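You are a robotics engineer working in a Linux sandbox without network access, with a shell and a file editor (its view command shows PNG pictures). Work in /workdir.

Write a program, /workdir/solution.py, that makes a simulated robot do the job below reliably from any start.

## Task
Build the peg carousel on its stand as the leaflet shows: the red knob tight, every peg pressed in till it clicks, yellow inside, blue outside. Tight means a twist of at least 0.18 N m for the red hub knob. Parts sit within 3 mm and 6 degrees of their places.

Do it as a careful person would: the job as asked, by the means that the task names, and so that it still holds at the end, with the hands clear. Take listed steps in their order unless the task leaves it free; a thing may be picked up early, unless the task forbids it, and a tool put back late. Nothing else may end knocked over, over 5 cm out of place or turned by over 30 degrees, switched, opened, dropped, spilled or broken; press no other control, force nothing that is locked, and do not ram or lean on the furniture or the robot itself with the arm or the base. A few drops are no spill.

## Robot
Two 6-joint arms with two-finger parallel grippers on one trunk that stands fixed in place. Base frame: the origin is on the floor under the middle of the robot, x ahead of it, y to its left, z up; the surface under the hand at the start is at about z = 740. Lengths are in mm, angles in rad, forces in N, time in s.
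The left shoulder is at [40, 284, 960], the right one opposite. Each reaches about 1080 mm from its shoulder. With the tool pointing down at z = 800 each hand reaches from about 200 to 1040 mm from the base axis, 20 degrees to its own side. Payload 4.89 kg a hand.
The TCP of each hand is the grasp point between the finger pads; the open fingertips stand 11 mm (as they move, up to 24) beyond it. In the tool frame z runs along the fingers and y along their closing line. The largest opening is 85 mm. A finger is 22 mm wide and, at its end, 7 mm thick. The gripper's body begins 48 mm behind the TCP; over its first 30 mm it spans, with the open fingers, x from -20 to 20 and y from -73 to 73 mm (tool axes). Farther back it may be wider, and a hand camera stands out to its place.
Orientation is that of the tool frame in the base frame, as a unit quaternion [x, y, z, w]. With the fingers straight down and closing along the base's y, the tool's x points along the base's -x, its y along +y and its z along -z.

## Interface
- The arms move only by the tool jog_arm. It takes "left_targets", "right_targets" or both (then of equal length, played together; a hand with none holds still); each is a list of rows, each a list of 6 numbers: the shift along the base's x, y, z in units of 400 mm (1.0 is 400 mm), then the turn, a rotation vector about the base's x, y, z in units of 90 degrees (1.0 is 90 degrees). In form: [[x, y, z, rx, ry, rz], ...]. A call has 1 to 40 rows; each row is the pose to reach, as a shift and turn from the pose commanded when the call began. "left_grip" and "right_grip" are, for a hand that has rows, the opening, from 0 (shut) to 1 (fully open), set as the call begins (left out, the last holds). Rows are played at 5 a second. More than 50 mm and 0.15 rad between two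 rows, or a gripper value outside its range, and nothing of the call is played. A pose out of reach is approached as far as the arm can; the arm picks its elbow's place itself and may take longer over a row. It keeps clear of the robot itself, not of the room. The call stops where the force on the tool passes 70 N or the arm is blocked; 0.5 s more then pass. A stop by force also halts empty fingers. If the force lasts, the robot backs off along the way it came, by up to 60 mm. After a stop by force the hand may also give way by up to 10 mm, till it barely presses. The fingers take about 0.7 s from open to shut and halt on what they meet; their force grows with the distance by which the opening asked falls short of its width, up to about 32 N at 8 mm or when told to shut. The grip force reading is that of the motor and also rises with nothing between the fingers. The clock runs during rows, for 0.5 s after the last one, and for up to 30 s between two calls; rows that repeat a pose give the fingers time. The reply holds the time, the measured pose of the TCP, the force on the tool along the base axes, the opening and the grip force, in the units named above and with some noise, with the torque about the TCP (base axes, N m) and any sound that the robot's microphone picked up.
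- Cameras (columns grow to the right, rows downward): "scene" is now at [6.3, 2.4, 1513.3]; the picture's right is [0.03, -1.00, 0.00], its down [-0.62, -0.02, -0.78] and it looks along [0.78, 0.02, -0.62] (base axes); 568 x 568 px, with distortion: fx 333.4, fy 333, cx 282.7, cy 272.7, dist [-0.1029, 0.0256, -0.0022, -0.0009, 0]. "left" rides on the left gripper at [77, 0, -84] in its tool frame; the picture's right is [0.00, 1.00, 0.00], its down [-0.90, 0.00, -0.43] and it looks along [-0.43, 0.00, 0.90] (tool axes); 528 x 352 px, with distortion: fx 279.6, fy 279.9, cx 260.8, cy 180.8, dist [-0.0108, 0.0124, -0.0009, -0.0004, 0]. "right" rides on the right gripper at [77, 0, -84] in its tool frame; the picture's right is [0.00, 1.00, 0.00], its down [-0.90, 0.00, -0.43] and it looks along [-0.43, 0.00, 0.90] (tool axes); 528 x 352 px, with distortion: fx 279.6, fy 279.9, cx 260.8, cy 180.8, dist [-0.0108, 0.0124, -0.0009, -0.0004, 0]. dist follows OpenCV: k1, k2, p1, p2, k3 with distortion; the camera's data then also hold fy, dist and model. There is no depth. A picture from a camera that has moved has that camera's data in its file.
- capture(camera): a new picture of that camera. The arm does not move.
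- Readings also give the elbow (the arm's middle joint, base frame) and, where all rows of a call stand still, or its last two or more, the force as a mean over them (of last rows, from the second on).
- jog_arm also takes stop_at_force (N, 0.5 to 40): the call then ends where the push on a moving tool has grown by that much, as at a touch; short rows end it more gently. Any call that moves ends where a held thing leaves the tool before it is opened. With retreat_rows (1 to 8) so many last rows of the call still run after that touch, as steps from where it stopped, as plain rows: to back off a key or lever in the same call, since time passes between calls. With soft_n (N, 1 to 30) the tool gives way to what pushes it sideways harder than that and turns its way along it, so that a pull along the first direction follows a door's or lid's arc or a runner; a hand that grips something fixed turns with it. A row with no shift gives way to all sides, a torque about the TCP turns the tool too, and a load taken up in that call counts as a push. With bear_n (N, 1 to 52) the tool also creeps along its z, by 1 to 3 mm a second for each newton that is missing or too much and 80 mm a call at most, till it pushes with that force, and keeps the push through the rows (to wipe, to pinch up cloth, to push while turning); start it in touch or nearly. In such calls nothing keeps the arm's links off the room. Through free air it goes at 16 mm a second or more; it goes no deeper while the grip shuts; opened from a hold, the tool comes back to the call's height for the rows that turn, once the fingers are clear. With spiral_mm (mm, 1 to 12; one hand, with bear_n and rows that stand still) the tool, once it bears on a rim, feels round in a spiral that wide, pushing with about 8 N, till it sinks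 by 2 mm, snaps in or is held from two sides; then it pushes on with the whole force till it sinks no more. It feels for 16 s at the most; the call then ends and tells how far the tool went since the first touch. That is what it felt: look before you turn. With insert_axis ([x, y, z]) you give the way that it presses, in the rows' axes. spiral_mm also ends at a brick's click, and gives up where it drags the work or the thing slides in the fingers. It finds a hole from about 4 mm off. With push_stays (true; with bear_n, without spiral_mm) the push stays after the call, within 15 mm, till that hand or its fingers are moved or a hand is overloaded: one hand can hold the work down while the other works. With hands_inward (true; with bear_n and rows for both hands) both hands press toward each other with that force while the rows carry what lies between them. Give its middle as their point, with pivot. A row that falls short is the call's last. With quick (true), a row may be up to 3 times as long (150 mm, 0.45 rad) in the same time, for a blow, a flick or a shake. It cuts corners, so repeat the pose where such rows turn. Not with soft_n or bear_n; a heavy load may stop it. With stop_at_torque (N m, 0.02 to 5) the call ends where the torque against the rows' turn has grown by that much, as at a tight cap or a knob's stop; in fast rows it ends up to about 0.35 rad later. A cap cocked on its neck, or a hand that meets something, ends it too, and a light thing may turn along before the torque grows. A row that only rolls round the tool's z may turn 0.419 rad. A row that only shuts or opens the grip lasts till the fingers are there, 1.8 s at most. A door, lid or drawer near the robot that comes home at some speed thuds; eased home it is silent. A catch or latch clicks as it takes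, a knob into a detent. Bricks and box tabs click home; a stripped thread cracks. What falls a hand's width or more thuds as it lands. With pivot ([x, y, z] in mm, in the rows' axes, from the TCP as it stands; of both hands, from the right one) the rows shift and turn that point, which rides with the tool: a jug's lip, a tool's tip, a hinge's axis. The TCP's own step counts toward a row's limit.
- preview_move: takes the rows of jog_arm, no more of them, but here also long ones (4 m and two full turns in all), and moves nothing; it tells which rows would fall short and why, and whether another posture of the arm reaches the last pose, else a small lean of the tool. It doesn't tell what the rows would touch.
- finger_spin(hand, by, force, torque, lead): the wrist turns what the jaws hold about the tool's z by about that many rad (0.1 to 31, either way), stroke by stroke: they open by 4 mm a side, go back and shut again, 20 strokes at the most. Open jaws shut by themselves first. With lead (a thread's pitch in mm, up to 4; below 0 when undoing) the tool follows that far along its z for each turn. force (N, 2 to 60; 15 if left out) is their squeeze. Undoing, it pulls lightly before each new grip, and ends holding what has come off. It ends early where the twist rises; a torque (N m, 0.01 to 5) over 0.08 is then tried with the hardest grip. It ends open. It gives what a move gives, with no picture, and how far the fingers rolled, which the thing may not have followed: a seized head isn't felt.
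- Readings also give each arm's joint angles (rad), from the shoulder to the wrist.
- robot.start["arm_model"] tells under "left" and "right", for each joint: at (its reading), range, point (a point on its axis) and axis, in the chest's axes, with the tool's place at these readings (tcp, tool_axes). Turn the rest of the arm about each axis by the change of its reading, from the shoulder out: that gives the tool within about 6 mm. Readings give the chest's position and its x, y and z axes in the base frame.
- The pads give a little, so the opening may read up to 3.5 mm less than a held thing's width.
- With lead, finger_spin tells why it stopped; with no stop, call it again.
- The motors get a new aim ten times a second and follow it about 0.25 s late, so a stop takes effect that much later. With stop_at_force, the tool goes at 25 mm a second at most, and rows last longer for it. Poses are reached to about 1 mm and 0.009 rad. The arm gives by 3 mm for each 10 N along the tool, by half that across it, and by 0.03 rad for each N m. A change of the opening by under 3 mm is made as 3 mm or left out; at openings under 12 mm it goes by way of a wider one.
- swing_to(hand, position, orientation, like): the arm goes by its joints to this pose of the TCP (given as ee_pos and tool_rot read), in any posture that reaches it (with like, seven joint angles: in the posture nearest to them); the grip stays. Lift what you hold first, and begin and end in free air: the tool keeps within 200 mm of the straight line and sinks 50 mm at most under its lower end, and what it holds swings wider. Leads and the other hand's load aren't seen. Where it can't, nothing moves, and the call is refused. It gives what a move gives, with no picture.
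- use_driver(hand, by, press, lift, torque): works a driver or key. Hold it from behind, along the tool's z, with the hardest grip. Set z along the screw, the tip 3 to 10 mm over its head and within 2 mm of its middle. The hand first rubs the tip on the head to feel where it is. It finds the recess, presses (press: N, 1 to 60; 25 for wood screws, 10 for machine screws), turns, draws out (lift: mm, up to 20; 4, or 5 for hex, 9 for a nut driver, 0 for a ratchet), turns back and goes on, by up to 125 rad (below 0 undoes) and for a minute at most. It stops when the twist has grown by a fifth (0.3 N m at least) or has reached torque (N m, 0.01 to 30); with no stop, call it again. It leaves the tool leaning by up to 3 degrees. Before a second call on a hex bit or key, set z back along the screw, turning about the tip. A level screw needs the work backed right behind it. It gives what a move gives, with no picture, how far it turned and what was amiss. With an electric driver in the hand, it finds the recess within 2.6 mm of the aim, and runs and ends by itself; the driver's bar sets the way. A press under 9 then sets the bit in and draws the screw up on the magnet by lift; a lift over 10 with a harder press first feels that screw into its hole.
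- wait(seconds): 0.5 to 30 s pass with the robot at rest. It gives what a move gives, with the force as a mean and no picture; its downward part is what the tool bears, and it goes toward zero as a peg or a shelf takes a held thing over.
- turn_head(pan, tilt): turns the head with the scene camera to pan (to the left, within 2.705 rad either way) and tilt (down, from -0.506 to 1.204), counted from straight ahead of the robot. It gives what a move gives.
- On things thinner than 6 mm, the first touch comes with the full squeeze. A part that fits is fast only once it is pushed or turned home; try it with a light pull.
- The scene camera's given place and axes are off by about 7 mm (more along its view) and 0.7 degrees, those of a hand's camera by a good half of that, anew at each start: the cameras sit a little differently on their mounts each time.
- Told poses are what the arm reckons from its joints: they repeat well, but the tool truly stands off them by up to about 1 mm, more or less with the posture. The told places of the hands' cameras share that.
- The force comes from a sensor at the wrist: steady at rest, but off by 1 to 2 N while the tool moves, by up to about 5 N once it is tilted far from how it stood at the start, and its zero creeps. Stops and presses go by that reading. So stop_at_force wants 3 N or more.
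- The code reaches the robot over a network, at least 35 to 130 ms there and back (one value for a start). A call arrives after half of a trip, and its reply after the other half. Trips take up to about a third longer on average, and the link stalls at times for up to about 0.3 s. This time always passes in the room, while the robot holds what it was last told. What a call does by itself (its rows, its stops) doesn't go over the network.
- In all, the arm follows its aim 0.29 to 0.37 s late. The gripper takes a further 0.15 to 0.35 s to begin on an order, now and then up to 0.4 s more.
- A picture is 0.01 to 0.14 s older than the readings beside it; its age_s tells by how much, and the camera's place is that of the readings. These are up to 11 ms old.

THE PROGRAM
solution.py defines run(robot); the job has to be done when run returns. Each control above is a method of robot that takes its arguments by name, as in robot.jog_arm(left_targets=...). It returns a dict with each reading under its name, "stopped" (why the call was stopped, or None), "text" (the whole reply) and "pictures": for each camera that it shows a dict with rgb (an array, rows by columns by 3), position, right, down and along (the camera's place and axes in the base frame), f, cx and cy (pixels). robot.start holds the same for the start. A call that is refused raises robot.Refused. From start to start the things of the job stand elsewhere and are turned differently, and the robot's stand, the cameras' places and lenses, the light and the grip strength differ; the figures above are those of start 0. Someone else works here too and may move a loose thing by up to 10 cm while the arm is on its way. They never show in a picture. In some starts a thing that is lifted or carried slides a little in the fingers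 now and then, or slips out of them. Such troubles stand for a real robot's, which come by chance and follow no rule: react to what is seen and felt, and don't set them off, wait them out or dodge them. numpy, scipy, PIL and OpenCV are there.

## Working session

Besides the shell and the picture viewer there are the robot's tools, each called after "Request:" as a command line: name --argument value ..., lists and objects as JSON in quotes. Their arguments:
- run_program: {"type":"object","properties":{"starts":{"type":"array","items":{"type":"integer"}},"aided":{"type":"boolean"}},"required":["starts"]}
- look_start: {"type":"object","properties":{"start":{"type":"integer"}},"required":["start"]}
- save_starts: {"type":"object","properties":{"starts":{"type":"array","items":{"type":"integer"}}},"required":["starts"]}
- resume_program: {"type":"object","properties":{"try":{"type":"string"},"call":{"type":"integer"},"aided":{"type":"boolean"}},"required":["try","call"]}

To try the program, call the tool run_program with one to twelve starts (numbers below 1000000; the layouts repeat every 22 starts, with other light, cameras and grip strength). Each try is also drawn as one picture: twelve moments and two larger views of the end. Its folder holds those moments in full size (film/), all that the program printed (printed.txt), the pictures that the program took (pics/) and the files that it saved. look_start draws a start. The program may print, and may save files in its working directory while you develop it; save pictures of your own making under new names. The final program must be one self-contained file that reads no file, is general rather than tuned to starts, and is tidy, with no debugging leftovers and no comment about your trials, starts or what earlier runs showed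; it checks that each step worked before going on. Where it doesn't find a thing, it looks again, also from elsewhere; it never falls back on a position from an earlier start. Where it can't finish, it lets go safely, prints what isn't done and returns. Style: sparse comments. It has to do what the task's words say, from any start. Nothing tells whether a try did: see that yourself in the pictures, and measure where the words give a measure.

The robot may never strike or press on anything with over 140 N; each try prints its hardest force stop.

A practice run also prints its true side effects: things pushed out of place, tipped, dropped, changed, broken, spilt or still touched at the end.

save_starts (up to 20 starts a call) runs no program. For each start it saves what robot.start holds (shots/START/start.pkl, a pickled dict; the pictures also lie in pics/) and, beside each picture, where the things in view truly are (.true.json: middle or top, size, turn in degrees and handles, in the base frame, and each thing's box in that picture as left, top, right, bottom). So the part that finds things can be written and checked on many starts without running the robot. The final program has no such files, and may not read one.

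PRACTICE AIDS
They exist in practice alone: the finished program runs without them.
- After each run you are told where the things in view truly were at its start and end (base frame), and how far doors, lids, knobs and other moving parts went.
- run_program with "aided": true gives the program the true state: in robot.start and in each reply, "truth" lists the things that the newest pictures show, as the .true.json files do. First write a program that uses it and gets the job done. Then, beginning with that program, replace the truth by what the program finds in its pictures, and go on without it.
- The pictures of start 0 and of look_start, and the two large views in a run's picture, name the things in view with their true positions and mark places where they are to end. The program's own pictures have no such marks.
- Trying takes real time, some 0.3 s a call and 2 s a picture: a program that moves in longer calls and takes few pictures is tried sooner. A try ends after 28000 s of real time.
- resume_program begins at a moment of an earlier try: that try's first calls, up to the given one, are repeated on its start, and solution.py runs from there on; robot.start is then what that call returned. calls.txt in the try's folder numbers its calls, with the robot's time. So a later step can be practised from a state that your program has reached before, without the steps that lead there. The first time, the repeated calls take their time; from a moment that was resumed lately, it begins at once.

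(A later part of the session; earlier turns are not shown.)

```bash
cd /workdir && wc -l src/*.py && cat src/10_geometry.py src/20_view.py
```

```text
  309 src/10_geometry.py
   92 src/20_view.py
  172 src/30_fit.py
  113 src/40_spot.py
   92 src/45_hand.py
  171 src/46_bench.py
  272 src/47_plan.py
  277 src/50_job.py
  211 src/60_steps.py
 1709 total
"""Builds the peg carousel: arms, locking disc, knob, yellow pegs, blue pegs.

Lengths are in mm and angles in rad. Poses are 4 x 4 matrices in the base frame.
"""
import itertools
from collections import namedtuple
from functools import cache, cached_property

import cv2
import numpy as np
from scipy.optimize import least_squares
from scipy.spatial.transform import Rotation

DEG = np.pi / 180
UP = np.array([0.0, 0.0, 1.0])
TABLE = 740.0

# The stand's frame lies on top of its two rings, with x through a pin of the hub.
STAND_HEIGHT = 88.0
STAND_RADIUS = 168.0
RING_EDGES = (86.8, 102.8, 146.6, 162.6)
RING_HEIGHT = 2.5
PIN_CIRCLE = 24.0
PIN_TOP = 14.0
LUG_TOP = 12.0
LUG_OUTLINE = ((35.5, -12.5), (41.6, -16.0), (45.6, 0.0), (41.6, 16.0), (35.5, 12.5))
POST_TOP = 45.0
ARM_SEAT, DISC_SEAT, KNOB_SEAT = 0.8, 17.0, 33.0
EYE_HEIGHT = 15.0
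SOCKET_HEIGHT = 16.0
SOCKETS = {"yellow": 71.0, "blue": 131.0}
DISC_HEIGHT = 16.0
KNOB_HEIGHT = 18.0
PEG_HEIGHT = 76.0
STEM = 10.0
BLOCK_HEIGHT = 16.0
BLOCK_HOLES = list(itertools.product((-78, -26, 26, 78), (-60, 0, 60)))

SHOULDER = np.array([60.0, -420.0, 960.0])
UPPER_ARM, FOREARM, SIDE_OFFSET, WRIST, TOOL = 425.0, 392.0, 134.0, 100.0, 242.0
JOINT_LOW = np.array([-1.6, -1.2, 0.25, -0.9, 0.3, -2.99])
JOINT_HIGH = np.array([1.6, 1.9, 2.6, 4.6, np.pi - 0.3, 2.99])
CAMERA_PLACE = np.array([77.0, 0.0, -84.0])
CAMERA_AXIS = np.array([-0.4305, 0.0, 0.9026])


def wrap(angle, period=2 * np.pi):
    return (angle + period / 2) % period - period / 2


def unit(v):
    return v / np.maximum(np.linalg.norm(v, axis=-1, keepdims=True), 1e-9)


def frame(place=(0, 0, 0), turn=(0, 0, 0)):
    T = np.eye(4)
    T[:3, :3] = cv2.Rodrigues(np.array(turn, float))[0]
    T[:3, 3] = place
    return T


def flat(x, y, z, yaw=0.0):
    return frame((x, y, z), (0, 0, yaw))


def inverse(T):
    return np.linalg.inv(T)


def apply(T, points):
    return np.asarray(points, float) @ T[:3, :3].T + T[:3, 3]


def shifted(T, by):
    T = T.copy()
    T[..., :3, 3] += by
    return T


def yaw_of(T):
    return np.arctan2(T[1, 0], T[0, 0])


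def turned_round(pose, n):
    return [pose @ flat(0, 0, 0, k * 2 * np.pi / n) for k in range(n)]


def turn_between(A, B):
    return Rotation.from_matrix(B[..., :3, :3] @ np.swapaxes(A[..., :3, :3], -1, -2)).as_rotvec()


def gap_between(A, B):
    return np.linalg.norm(A[:3, 3] - B[:3, 3]), np.linalg.norm(turn_between(A, B))


def tool_pose(place, yaw, lean=0.0):
    """Fingers down, then leaning toward yaw. A lean below 0 raises the camera."""
    return flat(*place, yaw) @ frame(turn=(0, np.pi - lean, 0))


def straight(A, B, step=40.0, turn_step=0.12):
    shift, turn = B[:3, 3] - A[:3, 3], turn_between(A, B)
    n = max(1, int(np.ceil(max(np.linalg.norm(shift) / step, np.linalg.norm(turn) / turn_step))))
    t = np.arange(1, n + 1)[:, None] / n
    path = shifted(np.repeat(A[None], n, 0), t * shift)
    path[:, :3, :3] = Rotation.from_rotvec(t * turn).as_matrix() @ A[:3, :3]
    return path


class Kinematics:
    """Elbow-up kinematics of one arm; the left arm mirrors the right one."""

    def __init__(self, side):
        self.mirror = np.diag([1.0, 1.0 if side == "right" else -1.0, 1.0, 1.0])
        self.shoulder = apply(self.mirror, SHOULDER)

    def joints(self, T):
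        """Joint angles for tool poses; the elbow's is 0 for those out of reach."""
        T = self.mirror @ T @ self.mirror
        z = T[..., :3, 2]
        w = T[..., :3, 3] - TOOL * z - SHOULDER
        span = np.maximum(np.hypot(w[..., 0], w[..., 1]), SIDE_OFFSET)
        pan = np.arctan2(w[..., 1], w[..., 0]) - np.arcsin(SIDE_OFFSET / span)
        c, s = np.cos(pan), np.sin(pan)
        lean = np.arctan2(c * z[..., 0] + s * z[..., 1], -z[..., 2])
        swing = np.arccos(np.clip(c * z[..., 1] - s * z[..., 0], -1, 1))
        link = np.stack([c * np.cos(lean), s * np.cos(lean), np.sin(lean)], -1)
        roll = np.arctan2((link * T[..., :3, 1]).sum(-1), -(link * T[..., :3, 0]).sum(-1))
        out = np.sqrt(span ** 2 - SIDE_OFFSET ** 2) - WRIST * np.cos(lean)
        up = w[..., 2] - WRIST * np.sin(lean)
        stretch = (out ** 2 + up ** 2 - UPPER_ARM ** 2 - FOREARM ** 2) / (2 * UPPER_ARM * FOREARM)
        elbow = np.arccos(np.clip(stretch, -1, 1))
        lift = np.arctan2(out, up) - np.arctan2(FOREARM * np.sin(elbow), UPPER_ARM + FOREARM * np.cos(elbow))
        return np.stack([pan, lift, elbow, lift + elbow + lean, swing, roll], -1)

    def reaches(self, T, spare=0.0):
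        q = self.joints(T)
        return ((q > JOINT_LOW + spare) & (q < JOINT_HIGH - spare)).all(-1)

    def raised(self, T, level):
        """This pose brought up to a level, and as much nearer as it takes to reach it."""
        inward = unit((self.shoulder - T[:3, 3]) * (1, 1, 0))
        poses = np.array([shifted(T, (level - T[2, 3]) * UP + k * inward) for k in range(0, 300, 10)])
        return poses[self.reaches(poses).argmax()]

    def sweep(self, A, B, pace=1.0):
        """Rows from A to B along a line in joint space, easing in and out."""
        a, b = self.joints(A), self.joints(B)
        fine = self.forward(np.linspace(a, b, 21))[0]
        rows = 20 * max(np.linalg.norm(np.diff(fine[:, :3, 3], axis=0), axis=1).max() / 46,
                        np.linalg.norm(turn_between(fine[:-1], fine[1:]), axis=1).max() / 0.138)
        steps = np.r_[0.3, 0.7, np.ones(max(0, int(rows / pace - 1))), 0.7, 0.3]
        path = self.forward(a + (b - a) * (np.cumsum(steps) / steps.sum())[:, None])[0]
        return np.concatenate([path[:-1], [B]])

    def forward(self, q):
        """Tool poses, and points along the links, for rows of joint angles."""
        pan, lift, elbow, pitch, swing, roll = np.atleast_2d(q).T[..., None]
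        out = np.hstack([np.cos(pan), np.sin(pan), 0 * pan])
        across = np.cross(UP, out)
        lean = pitch - lift - elbow
        link = out * np.cos(lean) + UP * np.sin(lean)
        z = (out * np.sin(lean) - UP * np.cos(lean)) * np.sin(swing) + across * np.cos(swing)
        x = -link * np.cos(roll) - np.cross(z, link) * np.sin(roll)
        middle = SHOULDER + UPPER_ARM * (out * np.sin(lift) + UP * np.cos(lift))
        end = middle + FOREARM * (out * np.sin(lift + elbow) + UP * np.cos(lift + elbow))
        corner = end + SIDE_OFFSET * across
        wrist = corner + WRIST * link
        T = np.repeat(np.eye(4)[None], len(z), 0)
        T[:, :3] = np.stack([x, np.cross(z, x), z, wrist + TOOL * z], -1)
        links = [middle + t * (end - middle) for t in np.linspace(0, 1, 7)]
        links += [(end + corner) / 2, corner, corner + WRIST / 2 * link, wrist]
        return self.mirror @ T @ self.mirror, apply(self.mirror, np.stack(links, 1))


def fingertip(opening):
    """How far the fingertips stand beyond the TCP."""
    return float(np.interp(opening, (0, 12, 30, 50, 70, 85), (24.0, 24.2, 23.4, 20.9, 16.3, 11.0)))


def carried(T, balls):
    return np.c_[apply(T, balls[:, :3]), balls[:, 3]]


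def gripper_balls(opening):
    """The gripper as balls (x, y, z, radius) in the tool frame, with more spare room farther back."""
    tip, half, balls = fingertip(opening), opening / 2, []
    for s in (-1, 1):
        for x in (-9, -4.5, 0, 4.5, 9):
            balls += [(x, s * (half + y), tip - z, 2.2) for y, z in ((2, 2), (5, 2), (2, 7), (11, 9), (11, 13))]
        for x in (-7.5, 0, 7.5):
            balls += [(x, s * (half + y), tip - z, 4) for y in (4, 9.5) for z in (13, 20, 27, 34)]
        heel = np.array([s * (half + 26), tip - 49])
        knuckle = np.array([s * np.interp(opening, (0, 45, 85), (56, 62, 65)), -62 - 0.28 * opening])
        for x in (-9, 9):
            balls += [(x, s * (half + 10), tip - 44, 11), (x, s * (half / 2 + 11), tip / 2 - 50, 12)]
            balls += [(x * 0.8, *(heel + t * (knuckle - heel)), 12) for t in np.linspace(0, 1, 5)]
    balls += [(0, y, z, 24) for y in (-20, 0, 20) for z in (-70, -88)]
    balls += [(24 * np.cos(a), 24 * np.sin(a), -114, 21) for a in np.arange(8) * np.pi / 4]
    balls += [(0, 0, z, 46) for z in (-140, -170, -200)]
    balls += [(-42, y, z, 19) for y in (-8, 8) for z in (-93, -108)]
    balls += [(82, 0, -99, 27), (56, 0, -115, 14)]
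    return np.array(balls, float)


def prism(half_x, half_y, radius, bottom, top, x=0.0, y=0.0):
    """An upright box with rounded sides; with no half sizes it is a cylinder."""
    return np.array([x, y, (bottom + top) / 2, half_x, half_y, (top - bottom) / 2, radius], float)


def circle(radius, z, x=0.0, y=0.0, n=32):
    a = np.arange(n) * 2 * np.pi / n
    return np.stack([x + radius * np.cos(a), y + radius * np.sin(a), z + 0 * a], -1)


def corners(solid):
    x, y, z, half_x, half_y, half_z, radius = solid
    if radius:
        return np.vstack([circle(radius, z + s * half_z, x, y, 32 if radius < 20 else 72) for s in (-1, 1)])
    return np.array(list(itertools.product((-1, 1), repeat=3))) * (half_x, half_y, half_z) + (x, y, z)


def line_of_balls(start, end, radius):
    n = int(np.linalg.norm(np.subtract(end, start)) / radius) + 2
    return np.c_[np.linspace(start, end, n), np.full(n, radius)]


def ring_of_balls(ring, z, radius):
    n = int(2 * np.pi * ring / (1.5 * radius)) + 1
    return np.c_[circle(ring, z, n=n), np.full(n, radius)]


SOLIDS = {
    "arm": [prism(0, 0, 8.8, 0, EYE_HEIGHT), prism(65.5, 5.9, 0, 0, 12.5, 65.5), prism(8, 3.7, 0, 2, 10, 139)]
    + [prism(0, 0, 7.4, 0, SOCKET_HEIGHT, x) for x in SOCKETS.values()],
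    "disc": [prism(0, 0, 46, 0, 3), prism(0, 0, 15.5, 0, DISC_HEIGHT)],
    "knob": [prism(0, 0, 16, 0, KNOB_HEIGHT)],
    "peg": [prism(8.5, 6, 0, STEM, 46), prism(6.5, 6, 0, 46, PEG_HEIGHT), prism(0, 0, 3, 0, STEM)],
    "block": [prism(100, 82, 0, 0, BLOCK_HEIGHT)],
    "stand": [prism(0, 0, STAND_RADIUS, -15, -RING_HEIGHT), prism(0, 0, 163, -RING_HEIGHT, 0),
              prism(0, 0, 46.5, 0, PIN_TOP), prism(0, 0, 4, 0, POST_TOP), prism(0, 0, 139, -STAND_HEIGHT, -15)],
    "leaflet": [prism(95 - 0.29 * z, 212, 0, z, z + 16, 92 + 0.29 * z) for z in range(0, 260, 16)],
}
BALLS = {
    "arm": np.vstack([line_of_balls((0, 0, 8), (140, 0, 8), 8), (0, 0, 9, 9)]),
    "disc": np.vstack([ring_of_balls(42, 4, 4), ring_of_balls(24, 7, 7), (0, 0, 12, 12)]),
    "knob": ring_of_balls(8, 9, 9),
    "peg": np.vstack([line_of_balls((0, 0, 18), (0, 0, 69), 8), (0, 0, 4, 4)]),
    "block": np.vstack([line_of_balls((-92, y, 8), (92, y, 8), 8) for y in np.linspace(-74, 74, 7)]),
}
MIDDLES = {"arm": (69, 0, 6), "disc": (0, 0, 8), "knob": (0, 0, 12), "peg": (0, 0, 38)}


def laid(kind, height, roll=0, pitch=0):
    """A part's pose when it is turned about its middle, which lies that high over the origin."""
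    return frame((0, 0, height), (roll * DEG, 0, 0)) @ frame(turn=(0, pitch * DEG, 0)) @ inverse(frame(MIDDLES[kind]))


# The ways in which each part can rest on a level top; the first is upright.
RESTS = {
    "arm": [laid("arm", 6), laid("arm", 8.2, 90), laid("arm", 8.2, -90), laid("arm", 10, 180)],
    "disc": [laid("disc", 8), laid("disc", 8, 180)],
    "knob": [laid("knob", 12), laid("knob", 16, 0, 90), laid("knob", 6, 0, 180)],
    "peg": [laid("peg", 38), laid("peg", 7, 0, 90), laid("peg", 6.2, 90, 90)],
}


class Thing:
    def __init__(self, kind, pose, colour):
        self.kind, self.pose, self.colour = kind, pose, colour
        self.name = f"{colour} {kind}"
        self.fitted_to = None

    @property
    def middle(self):
        return apply(self.pose, MIDDLES.get(self.kind, (0, 0, 0)))

    @property
    def rest(self):
        return int(np.argmax([pose[2, :3] @ self.pose[2, :3] for pose in RESTS.get(self.kind, [self.pose])]))


class Obstacles:
    def __init__(self, things, balls=()):
        solids = [(t.pose @ frame(s[:3]), s[3:]) for t in things for s in SOLIDS[t.kind]]
        self.poses = np.array([pose for pose, _ in solids]).reshape(-1, 4, 4)
        self.sizes = np.array([size for _, size in solids]).reshape(-1, 4)
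        self.balls = np.reshape(balls, (-1, 4))

    def _distances(self, points, which):
        poses, sizes = self.poses[which], self.sizes[which, None]
        d = np.abs((points - poses[:, None, :3, 3]) @ poses[:, :3, :3]) - sizes[..., :3]
        x, y, z = d[..., 0], d[..., 1], d[..., 2]
        side = np.hypot(np.maximum(x, 0), np.maximum(y, 0)) + np.minimum(np.maximum(x, y), 0) - sizes[..., 3]
        return np.hypot(np.maximum(side, 0), np.maximum(z, 0)) + np.minimum(np.maximum(side, z), 0)

    def room(self, balls, enough=25.0, floor=TABLE):
        """The least gap between these balls and anything else, up to enough."""
        centres, radii = balls[:, :3], balls[:, 3]
        gap = min(enough, (centres[:, 2] - radii).min() - floor)
        middle = centres.mean(0)
        extent = (np.linalg.norm(centres - middle, axis=1) + radii).max()
        near = self._distances(middle[None], slice(None))[:, 0] < extent + gap
        if near.any():
            gap = min(gap, (self._distances(centres, near) - radii).min())
        others = self.balls[np.linalg.norm(self.balls[:, :3] - middle, axis=1) < extent + gap + self.balls[:, 3]]
        if len(others):
            gap = min(gap, (np.linalg.norm(centres - others[:, None, :3], axis=2) - radii - others[:, 3:]).min())
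        return gap


WOOD = np.array([1.0, 0.8, 0.54])
TONES = {"red": (0.6, -0.6, 0), "teal": (-0.8, 0.8, 0), "blue": (-0.4, -0.4, 0.8), "yellow": (0.4, 0.3, -1.0),
         "wood": (1.2, -0.8, -0.4), "white": (0.4, 0, 0.6), "hole": (-0.4, 0, -0.6), "lug": (0, 0, 1.5)}


def ramp(x, low, high):
    return np.clip((x - low) / (high - low), 0, 1)


def box_points(xs, ys, zs):
    return np.array(list(itertools.product(xs, ys, zs)), float)


def finger_hulls(opening):
    tip, half, hulls = fingertip(opening), opening / 2, []
    for s in (-1, 1):
        hulls.append(box_points((-12, 12), (s * (half - 0.6), s * (half + 15)), (tip + 1.5, tip - 38)))
        hulls.append(np.vstack([box_points((-20, 20), (s * (half - 0.6), s * (half + 17)), (tip - 35,)),
                                box_points((-16, 16), (s * (half + 35),), (tip - 41,)),
                                box_points((-20, 20), (s * min(half, 8), s * 80), (-52,))]))
    return hulls


class View:
    """A picture with its camera. mount corrects the told place of a hand camera."""

    def __init__(self, picture, tool=None, opening=None, mount=(0,) * 6, gain=1.0):
        self.rgb = np.float32(np.multiply(picture["rgb"], gain))
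        u, _, vt = np.linalg.svd(np.array([picture["right"], picture["down"], picture["along"]], float).T)
        self.told = frame(picture["position"])
        self.told[:3, :3] = u @ vt
        self.focal = np.array([picture["f"], picture.get("fy", picture["f"])], float)
        self.centre = np.array([picture["cx"], picture["cy"]], float)
        self.lens = np.array(picture.get("dist", np.zeros(5)), float)
        self.tool, self.opening = tool, opening
        self.remount(mount)
        self.mask_fingers()

    def remount(self, mount):
        self.pose = self.told @ frame(mount[:3], mount[3:])
        self.eye = self.pose[:3, 3]

    @cached_property
    def masks(self):
        smooth = cv2.GaussianBlur(self.rgb, (0, 0), 0.7)
        red, blue = ((smooth[..., k] - smooth[..., 1]) / (smooth.max(-1) + 15) for k in (0, 2))
        return {
            "red": ramp(red, 0.33, 0.48),
            "teal": ramp(-red, 0.38, 0.52) * ramp(-abs(blue), -0.22, -0.14),
            "blue": ramp(blue, 0.14, 0.26),
            "yellow": ramp(-blue, 0.38, 0.5),
            "wood": ramp(red, 0.03, 0.1) * ramp(-blue, 0.08, 0.15),
            "table": ramp(-red, 0.02, 0.07) * ramp(red, -0.48, -0.38) * ramp(-blue, -0.1, -0.03),
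            "white": ramp(-np.hypot(red, blue), -0.16, -0.1) * ramp(smooth.min(-1), 90, 130),
        }

    def tone(self, colour):
        """An image in which things of this colour are brighter than what lies round them."""
        return self.rgb @ np.float32(TONES[colour])

    def mask_fingers(self):
        self.clear = np.zeros(self.rgb.shape[:2], np.float32)
        self.clear[2:-2, 2:-2] = 1
        if self.tool is not None:
            for hull in finger_hulls(self.opening):
                self.paint(self.clear, apply(self.tool, hull), 0)

    def paint(self, image, points, value):
        cv2.fillConvexPoly(image, cv2.convexHull(np.round(self.project(points)).astype(np.int32)), value)

    def project(self, points):
        q = (points - self.eye) @ self.pose[:3, :3]
        depth = np.maximum(q[..., 2], 1.0)
        x, y = np.clip(q[..., 0] / depth, -9, 9), np.clip(q[..., 1] / depth, -9, 9)
        k1, k2, p1, p2, k3 = self.lens
        r2 = np.minimum(x * x + y * y, 2.0)
        k = 1 + r2 * (k1 + r2 * (k2 + r2 * k3))
        bent = [x * k + 2 * p1 * x * y + p2 * (r2 + 2 * x * x), y * k + p1 * (r2 + 2 * y * y) + 2 * p2 * x * y]
        return np.stack(bent, -1) * self.focal + self.centre

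    @staticmethod
    def pick(image, pixels):
        grid = np.asarray(pixels, np.float32).reshape(len(pixels), -1, 2)
        values = cv2.remap(image, grid, None, cv2.INTER_LINEAR)
        return values.reshape(pixels.shape[:-1] + image.shape[2:])

    def sample(self, image, points):
        """An image's values where these points show, and whether they are in view."""
        pixels = self.project(points)
        return self.pick(image, pixels), self.pick(self.clear, pixels) > 0.99
```

```bash
cd /workdir && cat src/45_hand.py src/46_bench.py
```

```text
class Setback(Exception):
    """A step did not work, but may on another try. thing is what may not be where it was thought to be."""

    def __init__(self, what, thing=None):
        super().__init__(what)
        self.thing = thing


class Hand:
    def __init__(self, robot, side):
        self.robot, self.side, self.kin = robot, side, Kinematics(side)
        self.mount, self.gain = np.zeros(6), 1.0
        self.held = self.grip = None
        self.clicks = 0
        self.read(robot.start)
        self.aim = self.pose

    def read(self, reply):
        turn = Rotation.from_quat(reply[f"{self.side}_tool_rot"]).as_rotvec()
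        self.pose = frame(reply[f"{self.side}_ee_pos"], turn)
        self.opening = reply[f"{self.side}_opening"]
        self.force = np.array(reply[f"{self.side}_wrist_force"], float)
        self.stopped = reply.get("stopped") or ""
        self.clicks += any(line.startswith("heard") and "snap" in line for line in reply.get("text", "").splitlines())
        if self.held:
            self.held.pose = self.pose @ self.grip

    def call(self, control, **arguments):
        try:
            self.read(getattr(self.robot, control)(**arguments))
        except self.robot.Refused as refusal:
            raise Setback(f"the {self.side} arm refused a move: {refusal}") from refusal

    def play(self, path, opening=None, **options):
        """Runs through poses, and tells whether it got to the end."""
        if opening is not None:
            options[f"{self.side}_grip"] = float(np.clip(opening / 85, 0, 1))
        for first in range(0, len(path), 22):
            poses = np.array(path[first:first + 22])
            rows = np.c_[(poses[:, :3, 3] - self.aim[:3, 3]) / 400, turn_between(self.aim, poses) / (np.pi / 2)]
            self.call("jog_arm", **{f"{self.side}_targets": rows.tolist()}, **options)
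            if self.stopped or "bear_n" in options:
                self.aim = self.pose
                return not self.stopped
            # Rows count from the commanded pose, which the measured one scatters about while the tool is unloaded.
            shift, turn = self.pose[:3, 3] - poses[-1, :3, 3], turn_between(poses[-1], self.pose)
            trust = 0.3 * (not options and np.linalg.norm(self.force) < 3.5)
            self.aim = shifted(poses[-1], trust * shift)
            self.aim[:3, :3] = frame(turn=trust * turn)[:3, :3] @ self.aim[:3, :3]
        return True

    def spin(self, by, **options):
        self.call("finger_spin", hand=self.side, by=by, **options)
        self.aim = self.pose

    def line(self, goal, step=20.0, **options):
        return self.play(straight(self.aim, goal, step), **options)

    def set_opening(self, opening):
        self.play([self.aim], opening)

    def ease(self):
        """Takes the load off the tool by asking it to stay where it is."""
        self.line(shifted(self.pose, np.clip(self.force * 0.03, -1, 1)))

    def take(self, thing):
        self.held, self.grip = thing, inverse(self.pose) @ thing.pose

    def is_empty(self):
        return self.opening < 5

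    def over(self, goal, height):
        """The tool's pose with the held part that high above a goal."""
        return shifted(goal, height * UP) @ inverse(self.grip)

    def look(self):
        picture = self.robot.capture(camera=self.side)["pictures"][self.side]
        return View(picture, self.pose, self.opening, self.mount, self.gain)

    def load(self):
        """The gripper and what it holds, as balls in the tool frame."""
        balls = gripper_balls(self.opening)
        return np.vstack([balls, carried(self.grip, BALLS[self.held.kind])]) if self.held else balls

    def links(self, T):
        points = self.kin.forward(self.kin.joints(T))[1][0]
        return np.c_[points, np.full(len(points), 62.0)]

    def room(self, T, balls, obstacles):
        return min(obstacles.room(carried(T, balls)), obstacles.room(self.links(T)))


STOCK = {("arm", "white"): 6, ("disc", "teal"): 1, ("knob", "red"): 1, ("peg", "yellow"): 6, ("peg", "blue"): 6}


class Bench:
    """What is known of the things on the table. Doubted ones count only as obstacles."""

    def __init__(self, stand):
        self.stand = Thing("stand", stand, "wood")
        self.things, self.doubted = [self.stand], []
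        self.grid = level_grid(stand[:2, 3], 640, 4.0, TABLE)
        self.bare, self.paper = np.zeros((2, *self.grid.shape[:2]), np.float32)
        self.facing = np.arctan2(stand[1, 3], stand[0, 3])

    def all(self, kind, colour=None):
        return [t for t in self.things if t.kind == kind and colour in (None, t.colour)]

    def loose(self, kind, colour=None):
        return [t for t in self.all(kind, colour) if not t.fitted_to]

    def fitted(self, kind, colour=None):
        return [t for t in self.all(kind, colour) if t.fitted_to]

    def missing(self):
        return [sort for sort, count in STOCK.items() if len(self.all(*sort)) < count]

    def doubt(self, thing):
        if thing in self.things:
            self.things.remove(thing)
            self.doubted.append(thing)

    def riders(self, base):
        if base.kind == "block":
            return [peg for peg in map(self.peg_in, self.holes()) if peg]
        return [t for t in self.things if t.fitted_to is base]

    def move(self, base, pose):
        """Gives a thing a new pose, along with what it carries."""
        for thing in self.riders(base):
            self.move(thing, pose @ inverse(base.pose) @ thing.pose)
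        base.pose = pose

    def holes(self):
        return [block.pose @ flat(x, y, BLOCK_HEIGHT - STEM) for block in self.all("block") for x, y in BLOCK_HOLES]

    def peg_in(self, hole):
        return next((peg for peg in self.all("peg") if not peg.rest and gap_between(peg.pose, hole)[0] < 10), None)

    def map_ground(self, view):
        for ground, name in ((self.bare, "table"), (self.paper, "white")):
            mask, seen = view.sample(view.masks[name], self.grid)
            np.maximum(ground, cv2.blur(mask * seen, (3, 3)), out=ground)

    def on_bare_table(self, points, margin):
        inside = cv2.distanceTransform(np.uint8(self.bare > 0.7), cv2.DIST_L2, 5) * 4.0
        return View.pick(inside, (points - self.grid[0, 0])[..., 1::-1] / 4.0) > margin

    def find_leaflet(self):
        pose = spot_leaflet(self.grid, self.paper * (1 - self.bare), self.bare, self.facing)
        if pose is not None:
            self.things.append(Thing("leaflet", pose, "white"))

    @staticmethod
    def cover(view, things, spare=1):
        """A mask of where these things show."""
        mask = np.zeros_like(view.clear)
        for thing in things:
            for body in BODIES[thing.kind]:
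                points = apply(thing.pose, body)
                if ((points - view.eye) @ view.pose[:3, 2]).mean() > 20:
                    view.paint(mask, points, 1)
        return cv2.dilate(mask, np.ones((2 * spare + 1,) * 2, np.uint8))

    def hidden(self, view, thing):
        """A mask of what may stand between the camera and a thing."""
        def in_front(other):
            nearer = np.hypot(*(other.middle - view.eye)[:2]) < np.hypot(*(thing.middle - view.eye)[:2]) - 8
            rise = other.middle[2] - thing.middle[2]
            return rise > (-40 if nearer and other.kind == thing.kind == "peg" else 6)

        return self.cover(view, [other for other in self.things if other is not thing and in_front(other)])

    def fit(self, views, thing, give, reaches=(5, 3, 2), axes=None, yaws=(0,)):
        """The pose near its known one that agrees best with these views, and how well it does."""
        masks = [self.hidden(view, thing) for view in views]
        if thing.kind == "knob" and not thing.rest:
            give, yaws = (*give[:5], 0.3), (0, -15, 15)

        def match(pose, reach):
            return [e for view, mask in zip(views, masks) for e in thing_edges(thing, view, pose, reach, mask)]

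        fits = [fit_pose(match, thing.pose @ flat(0, 0, 0, yaw * DEG), give, reaches, axes) for yaw in yaws]
        return max(fits, key=lambda fit: fit[1])

    def in_view(self, view, thing):
        hidden, seen = view.sample(self.hidden(view, thing), apply(thing.pose, MARKS[thing.kind]))
        return (seen & (hidden < 0.5)).mean()

    @staticmethod
    def shows(view, thing, colour):
        mask, seen = view.sample(view.masks[colour], apply(thing.pose, MARKS[thing.kind]))
        return (mask * seen).mean()

    def notice(self, view):
        """Brings the things that stand upright on the table or in a hole up to date with a picture."""
        self.map_ground(view)
        for thing in self.loose("arm") + self.loose("disc") + self.loose("knob"):
            if self.shows(view, thing, "table") > 0.6:
                self.things.remove(thing)
        spotted = [Thing("arm", pose, "white") for pose in spot_arms(view, TABLE)]
        spotted += [Thing("disc", pose, "teal") for pose in spot_round(view, "teal", 44, TABLE, 4)]
        spotted += [Thing("knob", pose, "red") for pose in spot_round(view, "red", 15, TABLE, KNOB_HEIGHT)]
        spotted += [Thing("block", pose, "wood") for pose in spot_block(view, self.stand.pose)]
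        for thing in spotted:
            if self.in_view(view, thing) > 0.8:
                thing.pose, share = self.fit([view], thing, (30, 30, 0, 0, 0, 0.3))
                if share > 0.7:
                    self.enter(thing)
        self.notice_pegs(view, self.holes())
        self.notice_pegs(view, [arm.pose @ flat(x, 0, 9) for arm in self.fitted("arm") for x in SOCKETS.values()])

    def enter(self, new):
        known = sorted(self.loose(new.kind, new.colour), key=lambda old: np.linalg.norm(old.middle - new.middle))
        if new.kind == "block" and known:
            self.move(known[0], min(turned_round(new.pose, 2), key=lambda pose: gap_between(pose, known[0].pose)[1]))
        elif known and (new.kind != "arm" or np.linalg.norm(known[0].middle - new.middle) < 11):
            known[0].pose = new.pose
        else:
            self.things.append(new)

    def notice_pegs(self, view, holes):
        for hole, colour in itertools.product(holes, SOCKETS):
            peg = Thing("peg", hole, colour)
            if ("peg", colour) not in self.missing() or self.peg_in(hole):
                continue
            if self.shows(view, peg, colour) > 0.2 and self.in_view(view, peg) > 0.5:
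                peg.pose, share = self.fit([view], peg, (1, 1, 1, 0.02, 0.02, 0))
                if share > 0.75:
                    self.things.append(peg)

    def spot_stray(self, views, kind, colour):
        """Where a patch of a part's colour shows that no known thing accounts for, or None."""
        known = [t for t in self.things if t.colour == colour or t.kind == "leaflet"]
        best = (0.17, None)
        for level, others in ((TABLE, [self.stand]), (TABLE + BLOCK_HEIGHT, [self.stand]), (self.stand.middle[2], [])):
            grid = ground_below(views[0], level + 8, 2.0)
            image = 0
            for view in views:
                mask, seen = view.sample(view.masks[colour] * (1 - self.cover(view, known + others, 2)), grid)
                image = image + mask * seen / len(views)
            near = np.linalg.norm(grid - self.stand.middle, axis=-1) < (650 if others else 230)
            score, pose = spot_patch(grid, image * near, kind)
            if score > best[0]:
                best = (score, shifted(pose, -8 * UP))
        return best[1]

    def notice_stray(self, views, kind, colour):
        """Finds a part in any pose, from several views of the place where it fell."""
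        spot = self.spot_stray(views, kind, colour)
        if spot is None:
            return
        give, found = (10, 10, 10, 0.25 if kind == "disc" else 0.01, 0.25, 0.3), []
        for rest in RESTS[kind][kind == "peg":]:
            for pose in turned_round(spot, 8 if kind == "knob" and abs(rest[2, 2]) < 0.5 else 2):
                part = Thing(kind, pose @ rest, colour)
                part.pose, share = self.fit(views, part, give, (12, 8, 5, 3, 2), shifted(spot, 8 * UP))
                found.append((share, part))
        share, part = max(found, key=lambda item: item[0])
        if share > 0.55:
            self.things.append(part)
```

```bash
cd /workdir && cat src/50_job.py
```

```text
# How far above its seat a part meets its pin, post or hole, and how far once it has gone on or in.
MOUTH = {"arm": PIN_TOP, "disc": POST_TOP - DISC_SEAT, "knob": POST_TOP - KNOB_SEAT + 1, "peg": STEM}
ENTERED = {"arm": 2.5, "disc": 2.5, "knob": 10.0, "peg": 8.0}


def has_entered(part, goal):
    offset = part.pose[:3, 3] - goal[:3, 3]
    return np.hypot(*offset[:2]) < 4 and abs(offset[2]) < ENTERED[part.kind] and gap_between(part.pose, goal)[1] < 0.22


class Worker:
    """Looking, travelling and handling, common to all steps of the job."""

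    def __init__(self, robot):
        self.robot = robot
        self.hands = [Hand(robot, side) for side in ("left", "right")]
        self.bench = self.planner = None

    def travel(self, hand, goal, opening=None):
        path = self.planner.route(hand, goal, opening)
        if path is None:
            raise Setback(f"the {hand.side} hand has no clear way")
        if not hand.play(path, opening) or gap_between(hand.pose, goal)[0] > 5:
            hand.aim = hand.pose
            raise Setback(f"the {hand.side} hand was stopped on its way")

    def park(self, hand):
        if gap_between(hand.aim, Planner.parked(hand))[0] > 5:
            self.travel(hand, Planner.parked(hand))

    def make_way_for(self, hand):
        self.park(self.hands[self.hands[0] is hand])

    def nearer_hand(self, point):
        return min(self.hands, key=lambda hand: np.linalg.norm(point - hand.kin.shoulder))

    def look_at(self, point, distance, hand=None, **wishes):
        """A list with one view of a point, or with none if no hand can be brought there."""
        hand = hand or self.nearer_hand(point)
        self.make_way_for(hand)
        for pose in itertools.islice(self.planner.viewpoints(hand, point, distance, **wishes), 5):
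            if self.planner.route(hand, pose, 85) is not None:
                self.travel(hand, pose, 85)
                return [hand.look()]
        return []

    def look_round(self, point, distance):
        return [view for yaw in (-70, 0, 70) for view in self.look_at(point, distance, yaw=yaw * DEG)]

    def find_stand(self):
        views = [View(self.robot.start["pictures"][hand.side], hand.pose, hand.opening) for hand in self.hands]
        for (x, y, yaw), (hand, side) in itertools.product(((620, 400, 0), (620, 330, -0.7), (520, 520, 0.7)),
                                                           zip(self.hands, (1, -1))):
            place, score = spot_stand(views)
            if score > 0.4:
                self.bench = Bench(frame(place))
                self.planner = Planner(self.bench, self.hands)
                return
            hand.play(hand.kin.sweep(hand.aim, tool_pose((x, side * y, 1150), side * yaw, 40 * DEG)))
            views.append(hand.look())
        raise Setback("the stand is not to be seen")

    def calibrate(self, hand):
        """Finds the stand's pose, and how this hand's camera sits and shows colours."""
        stand, views = self.bench.stand, []
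        for distance, yaw, lean, aside in ((300, 0, -20, 0.3), (300, -50, 0, -0.3), (220, -105, 0, 0.15),
                                           (210, 0, 10, 0.0), (300, 50, 0, 0.3), (220, 105, 0, -0.15)):
            views += self.look_at(stand.middle, distance, hand, yaw=yaw * DEG, lean=lean * DEG, aside=aside, firm=3)
        if len(views) < 3:
            raise Setback(f"the {hand.side} hand cannot get a look at the stand")
        mount, pose, share = calibrate(views, frame(spot_stand(views)[0]))
        if share < 0.5:
            raise Setback("the stand is not where it seemed to be")
        hand.mount, hand.gain = mount, hand.gain * white_balance(views, pose)
        if self.bench.fitted("arm"):
            self.bench.move(stand, flat(*pose[:3, 3], yaw_of(stand.pose)))
            return
        stand.pose, _ = fit_pose(lambda at, reach: [shape_edges(view, at, LUGS, "lug", reach) for view in views],
                                 pose @ flat(0, 0, 0, hub_yaw(views, pose)), (0, 0, 0, 0, 0, 0.05), (2, 1.5))
        for view in views:
            view.rgb *= np.float32(white_balance([view], pose))
            self.bench.map_ground(view)

    def around_stand(self, bearings, radius):
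        angles = self.bench.facing + np.array(bearings) * DEG
        return [self.bench.stand.middle + (radius * np.cos(a), radius * np.sin(a), -STAND_HEIGHT) for a in angles]

    def survey(self, point, hand=None):
        views = self.look_at(np.r_[point[:2], TABLE], 330, hand, firm=0.15)
        for view in views:
            self.bench.notice(view)
        return views

    def get_bearings(self):
        if not self.bench:
            self.find_stand()
        for hand, side in zip(self.hands[::-1], (-1, 1)):
            self.calibrate(hand)
            for point in self.around_stand(side * np.array([115, 85, 50]), 310):
                self.survey(point, hand)
        self.bench.find_leaflet()
        self.search([block.middle for block in self.bench.all("block")])

    def search(self, likely):
        """Looks at these places, then all round, till every part is accounted for."""
        bench = self.bench
        points = [bench.stand.middle, *self.around_stand((-140, -100, -65, -30, 30, 65, 100, 140, 180), 260),
                  *self.around_stand((125, 95, 65, 40, -40, -65, -95, -125), 450)]
        if likely:
            points.sort(key=lambda point: np.linalg.norm(point - likely[0]))
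        for point in likely + points:
            overview = self.survey(point) if bench.missing() else []
            for sort in bench.missing() if overview else ():
                spot = bench.spot_stray(overview, *sort) if sort in bench.missing() else None
                views = [] if spot is None else self.look_round(spot[:3, 3], 240)
                for view in views:
                    bench.notice(view)
                if views and sort in bench.missing():
                    bench.notice_stray(views, *sort)
        bench.doubted.clear()

    def find_again(self, thing):
        self.bench.doubt(thing)
        self.search([thing.middle])

    def refit_stand(self, views):
        stand = self.bench.stand
        masks = [self.bench.hidden(view, stand) for view in views]
        pose, share = fit_pose(lambda at, reach: [ring_edges(v, at, reach, mask) for v, mask in zip(views, masks)],
                               stand.pose, (5, 5, 0, 0, 0, 0))
        if share < 0.35:
            raise Setback("the stand is not where it was", stand)
        self.bench.move(stand, pose)

    def pick(self, way):
        """Closes the fingers on a part, after a last look at it."""
        hand, part, grasp = way.hand, way.part, way.grasp
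        self.make_way_for(hand)
        self.travel(hand, backed(part.pose @ grasp, part.kind), OPEN[part.kind])
        give = (4, 4, 0, 0, 0, 0.05 if part.kind == "arm" or part.rest else 0)
        pose, share = self.bench.fit([hand.look()], part, give, (9, 5, 3, 2), frame(part.middle))
        if share < 0.55:
            raise Setback(f"the {part.name} is not where it was", part)
        part.pose = pose
        hand.line(backed(pose @ grasp, part.kind))
        if not hand.line(pose @ grasp, stop_at_force=6):
            if gap_between(hand.pose, pose @ grasp)[0] > 2.5:
                raise Setback(f"the fingers met something beside the {part.name}", part)
            hand.line(shifted(hand.pose, 1.5 * UP))
        hand.set_opening(0)
        if not -4 < hand.opening - WIDTH[part.kind] < 6:
            raise Setback(f"the fingers did not close on the {part.name}", part)
        pose, share = self.bench.fit([hand.look()], part, give, axes=frame(part.middle))
        part.pose = pose if share > 0.55 else hand.pose @ inverse(grasp)
        hand.take(part)

    @staticmethod
    def lift(hand):
        if not hand.line(shifted(hand.aim, LIFT[hand.held.kind] * UP), stop_at_force=20):
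            part, hand.held = hand.held, None
            raise Setback(f"the {part.name} did not come up", part)

    def check_grip(self, hand, view):
        """Finds how the held part sits in the fingers now."""
        part = hand.held
        if hand.is_empty():
            raise Setback(f"the {part.name} has slipped out")
        pose, share = self.bench.fit([view], part, (0.5, 0.5, 0, 0, 0, 0), (3, 2))
        if share < 0.75:
            pads = hand.pose @ flat(0, 0, 12)
            slid, better = self.bench.fit([view], part, (3, 0.3, 5, 0.005, 0.1, 0.005), (12, 8, 5, 3, 2), pads)
            pose = slid if better > share + 0.15 else pose
        part.pose = pose
        hand.take(part)

    @staticmethod
    def lower(hand, goal, force=5):
        """Lowers the held part till it touches, and returns how far above the goal that is."""
        hand.line(hand.over(goal, -9), stop_at_force=force)
        if hand.is_empty():
            raise Setback(f"the {hand.held.name} has slipped out")
        return hand.held.pose[2, 3] - goal[2, 3]

    def slip_on(self, hand, goal):
        """Lowers the held part into or onto its seat, feeling round if it stops on the rim."""
        part = hand.held
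        hand.line(hand.over(goal, MOUTH[part.kind] + 3))
        if self.lower(hand, goal) > ENTERED[part.kind]:
            hand.play([hand.aim] * 2, bear_n=6, spiral_mm=3, insert_axis=[0, 0, -1])
            hand.ease()
            if hand.is_empty() or part.pose[2, 3] - goal[2, 3] > ENTERED[part.kind]:
                hand.line(hand.over(goal, LIFT[part.kind]), 8)
                raise Setback(f"the {part.name} did not go in")

    @staticmethod
    def let_go(hand):
        kind, hand.held = hand.held.kind, None
        one_finger_below = abs(hand.pose[2, 1]) > 0.4
        hand.set_opening(hand.opening + 3.5 if one_finger_below else OPEN[kind])
        hand.line(backed(hand.aim, kind), 12)

    def set_down(self, hand, spot):
        part = hand.held
        self.travel(hand, hand.over(spot, LIFT[part.kind]))
        self.check_grip(hand, hand.look())
        if part.kind == "peg" and not part.rest:
            self.slip_on(hand, spot)
        else:
            self.lower(hand, spot, 4)
        self.let_go(hand)
        part.pose = spot

    def shift(self, way):
        """Takes a part to a resting place, if there is a way, and tells whether it did."""
        if way:
            fallen = way.part.rest
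            self.pick(way)
            self.lift(way.hand)
            self.set_down(way.hand, way.goal)
            if fallen:
                self.find_again(way.part)
        return bool(way)

    def drag(self, part):
        """Draws a part, or the block it stands in, a little way with the fingertips, and tells whether it did."""
        plan = self.planner.drag(part)
        if plan:
            thing, hand, start, pull = plan
            self.make_way_for(hand)
            self.travel(hand, shifted(start, HOVER * UP), 0)
            if not hand.line(shifted(start, -5 * UP), stop_at_force=3):
                pressed = shifted(hand.pose, -(5 if thing.kind == "block" else 2) * UP)
                hand.play([pressed, *straight(pressed, shifted(pressed, pull), 5)], stop_at_force=30)
            hand.line(shifted(hand.pose, HOVER * UP), 8)
            self.bench.move(thing, shifted(thing.pose, pull))
            self.find_again(part)
        return bool(plan)

    def put_away(self, hand):
        """Sets the held part down where there is room."""
        part, balls, obstacles = hand.held, hand.load(), self.planner.obstacles(hand)
        for spot in self.planner.resting_places(part, RESTS[part.kind][part.rest]):
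            poses = np.array([hand.over(spot, height) for height in (0, LIFT[part.kind])])
            if hand.kin.reaches(poses, 0.05).all() and hand.room(poses[1], balls, obstacles) > 4:
                if hand.room(poses[0], gripper_balls(OPEN[part.kind]), obstacles) > 0:
                    self.set_down(hand, spot)
                    return
        hand.line(shifted(hand.aim, (TABLE - hand.aim[2, 3]) * UP), stop_at_force=4)
        self.let_go(hand)

    def free_hands(self):
        """Empties the hands and takes them out from among the things. Returns the parts that they had."""
        parts = [hand.held for hand in self.hands if hand.held]
        for hand in self.hands:
            if hand.held and not hand.is_empty():
                self.put_away(hand)
                continue
            if hand.held:
                self.bench.things.remove(hand.held)
                hand.held = None
            if hand.room(hand.pose, hand.load(), self.planner.obstacles(hand)) < 6:
                hand.ease()
                hand.set_opening(hand.opening + 5)
                hand.line(backed(hand.aim, "peg"), 10)
        return parts

    def recover(self, doubted):
        parts = self.free_hands()
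        if doubted is self.bench.stand:
            self.calibrate(self.nearer_hand(doubted.middle))
        elif doubted:
            parts.append(doubted)
        for part in parts:
            self.bench.doubt(part)
        self.search([part.middle for part in parts])
```

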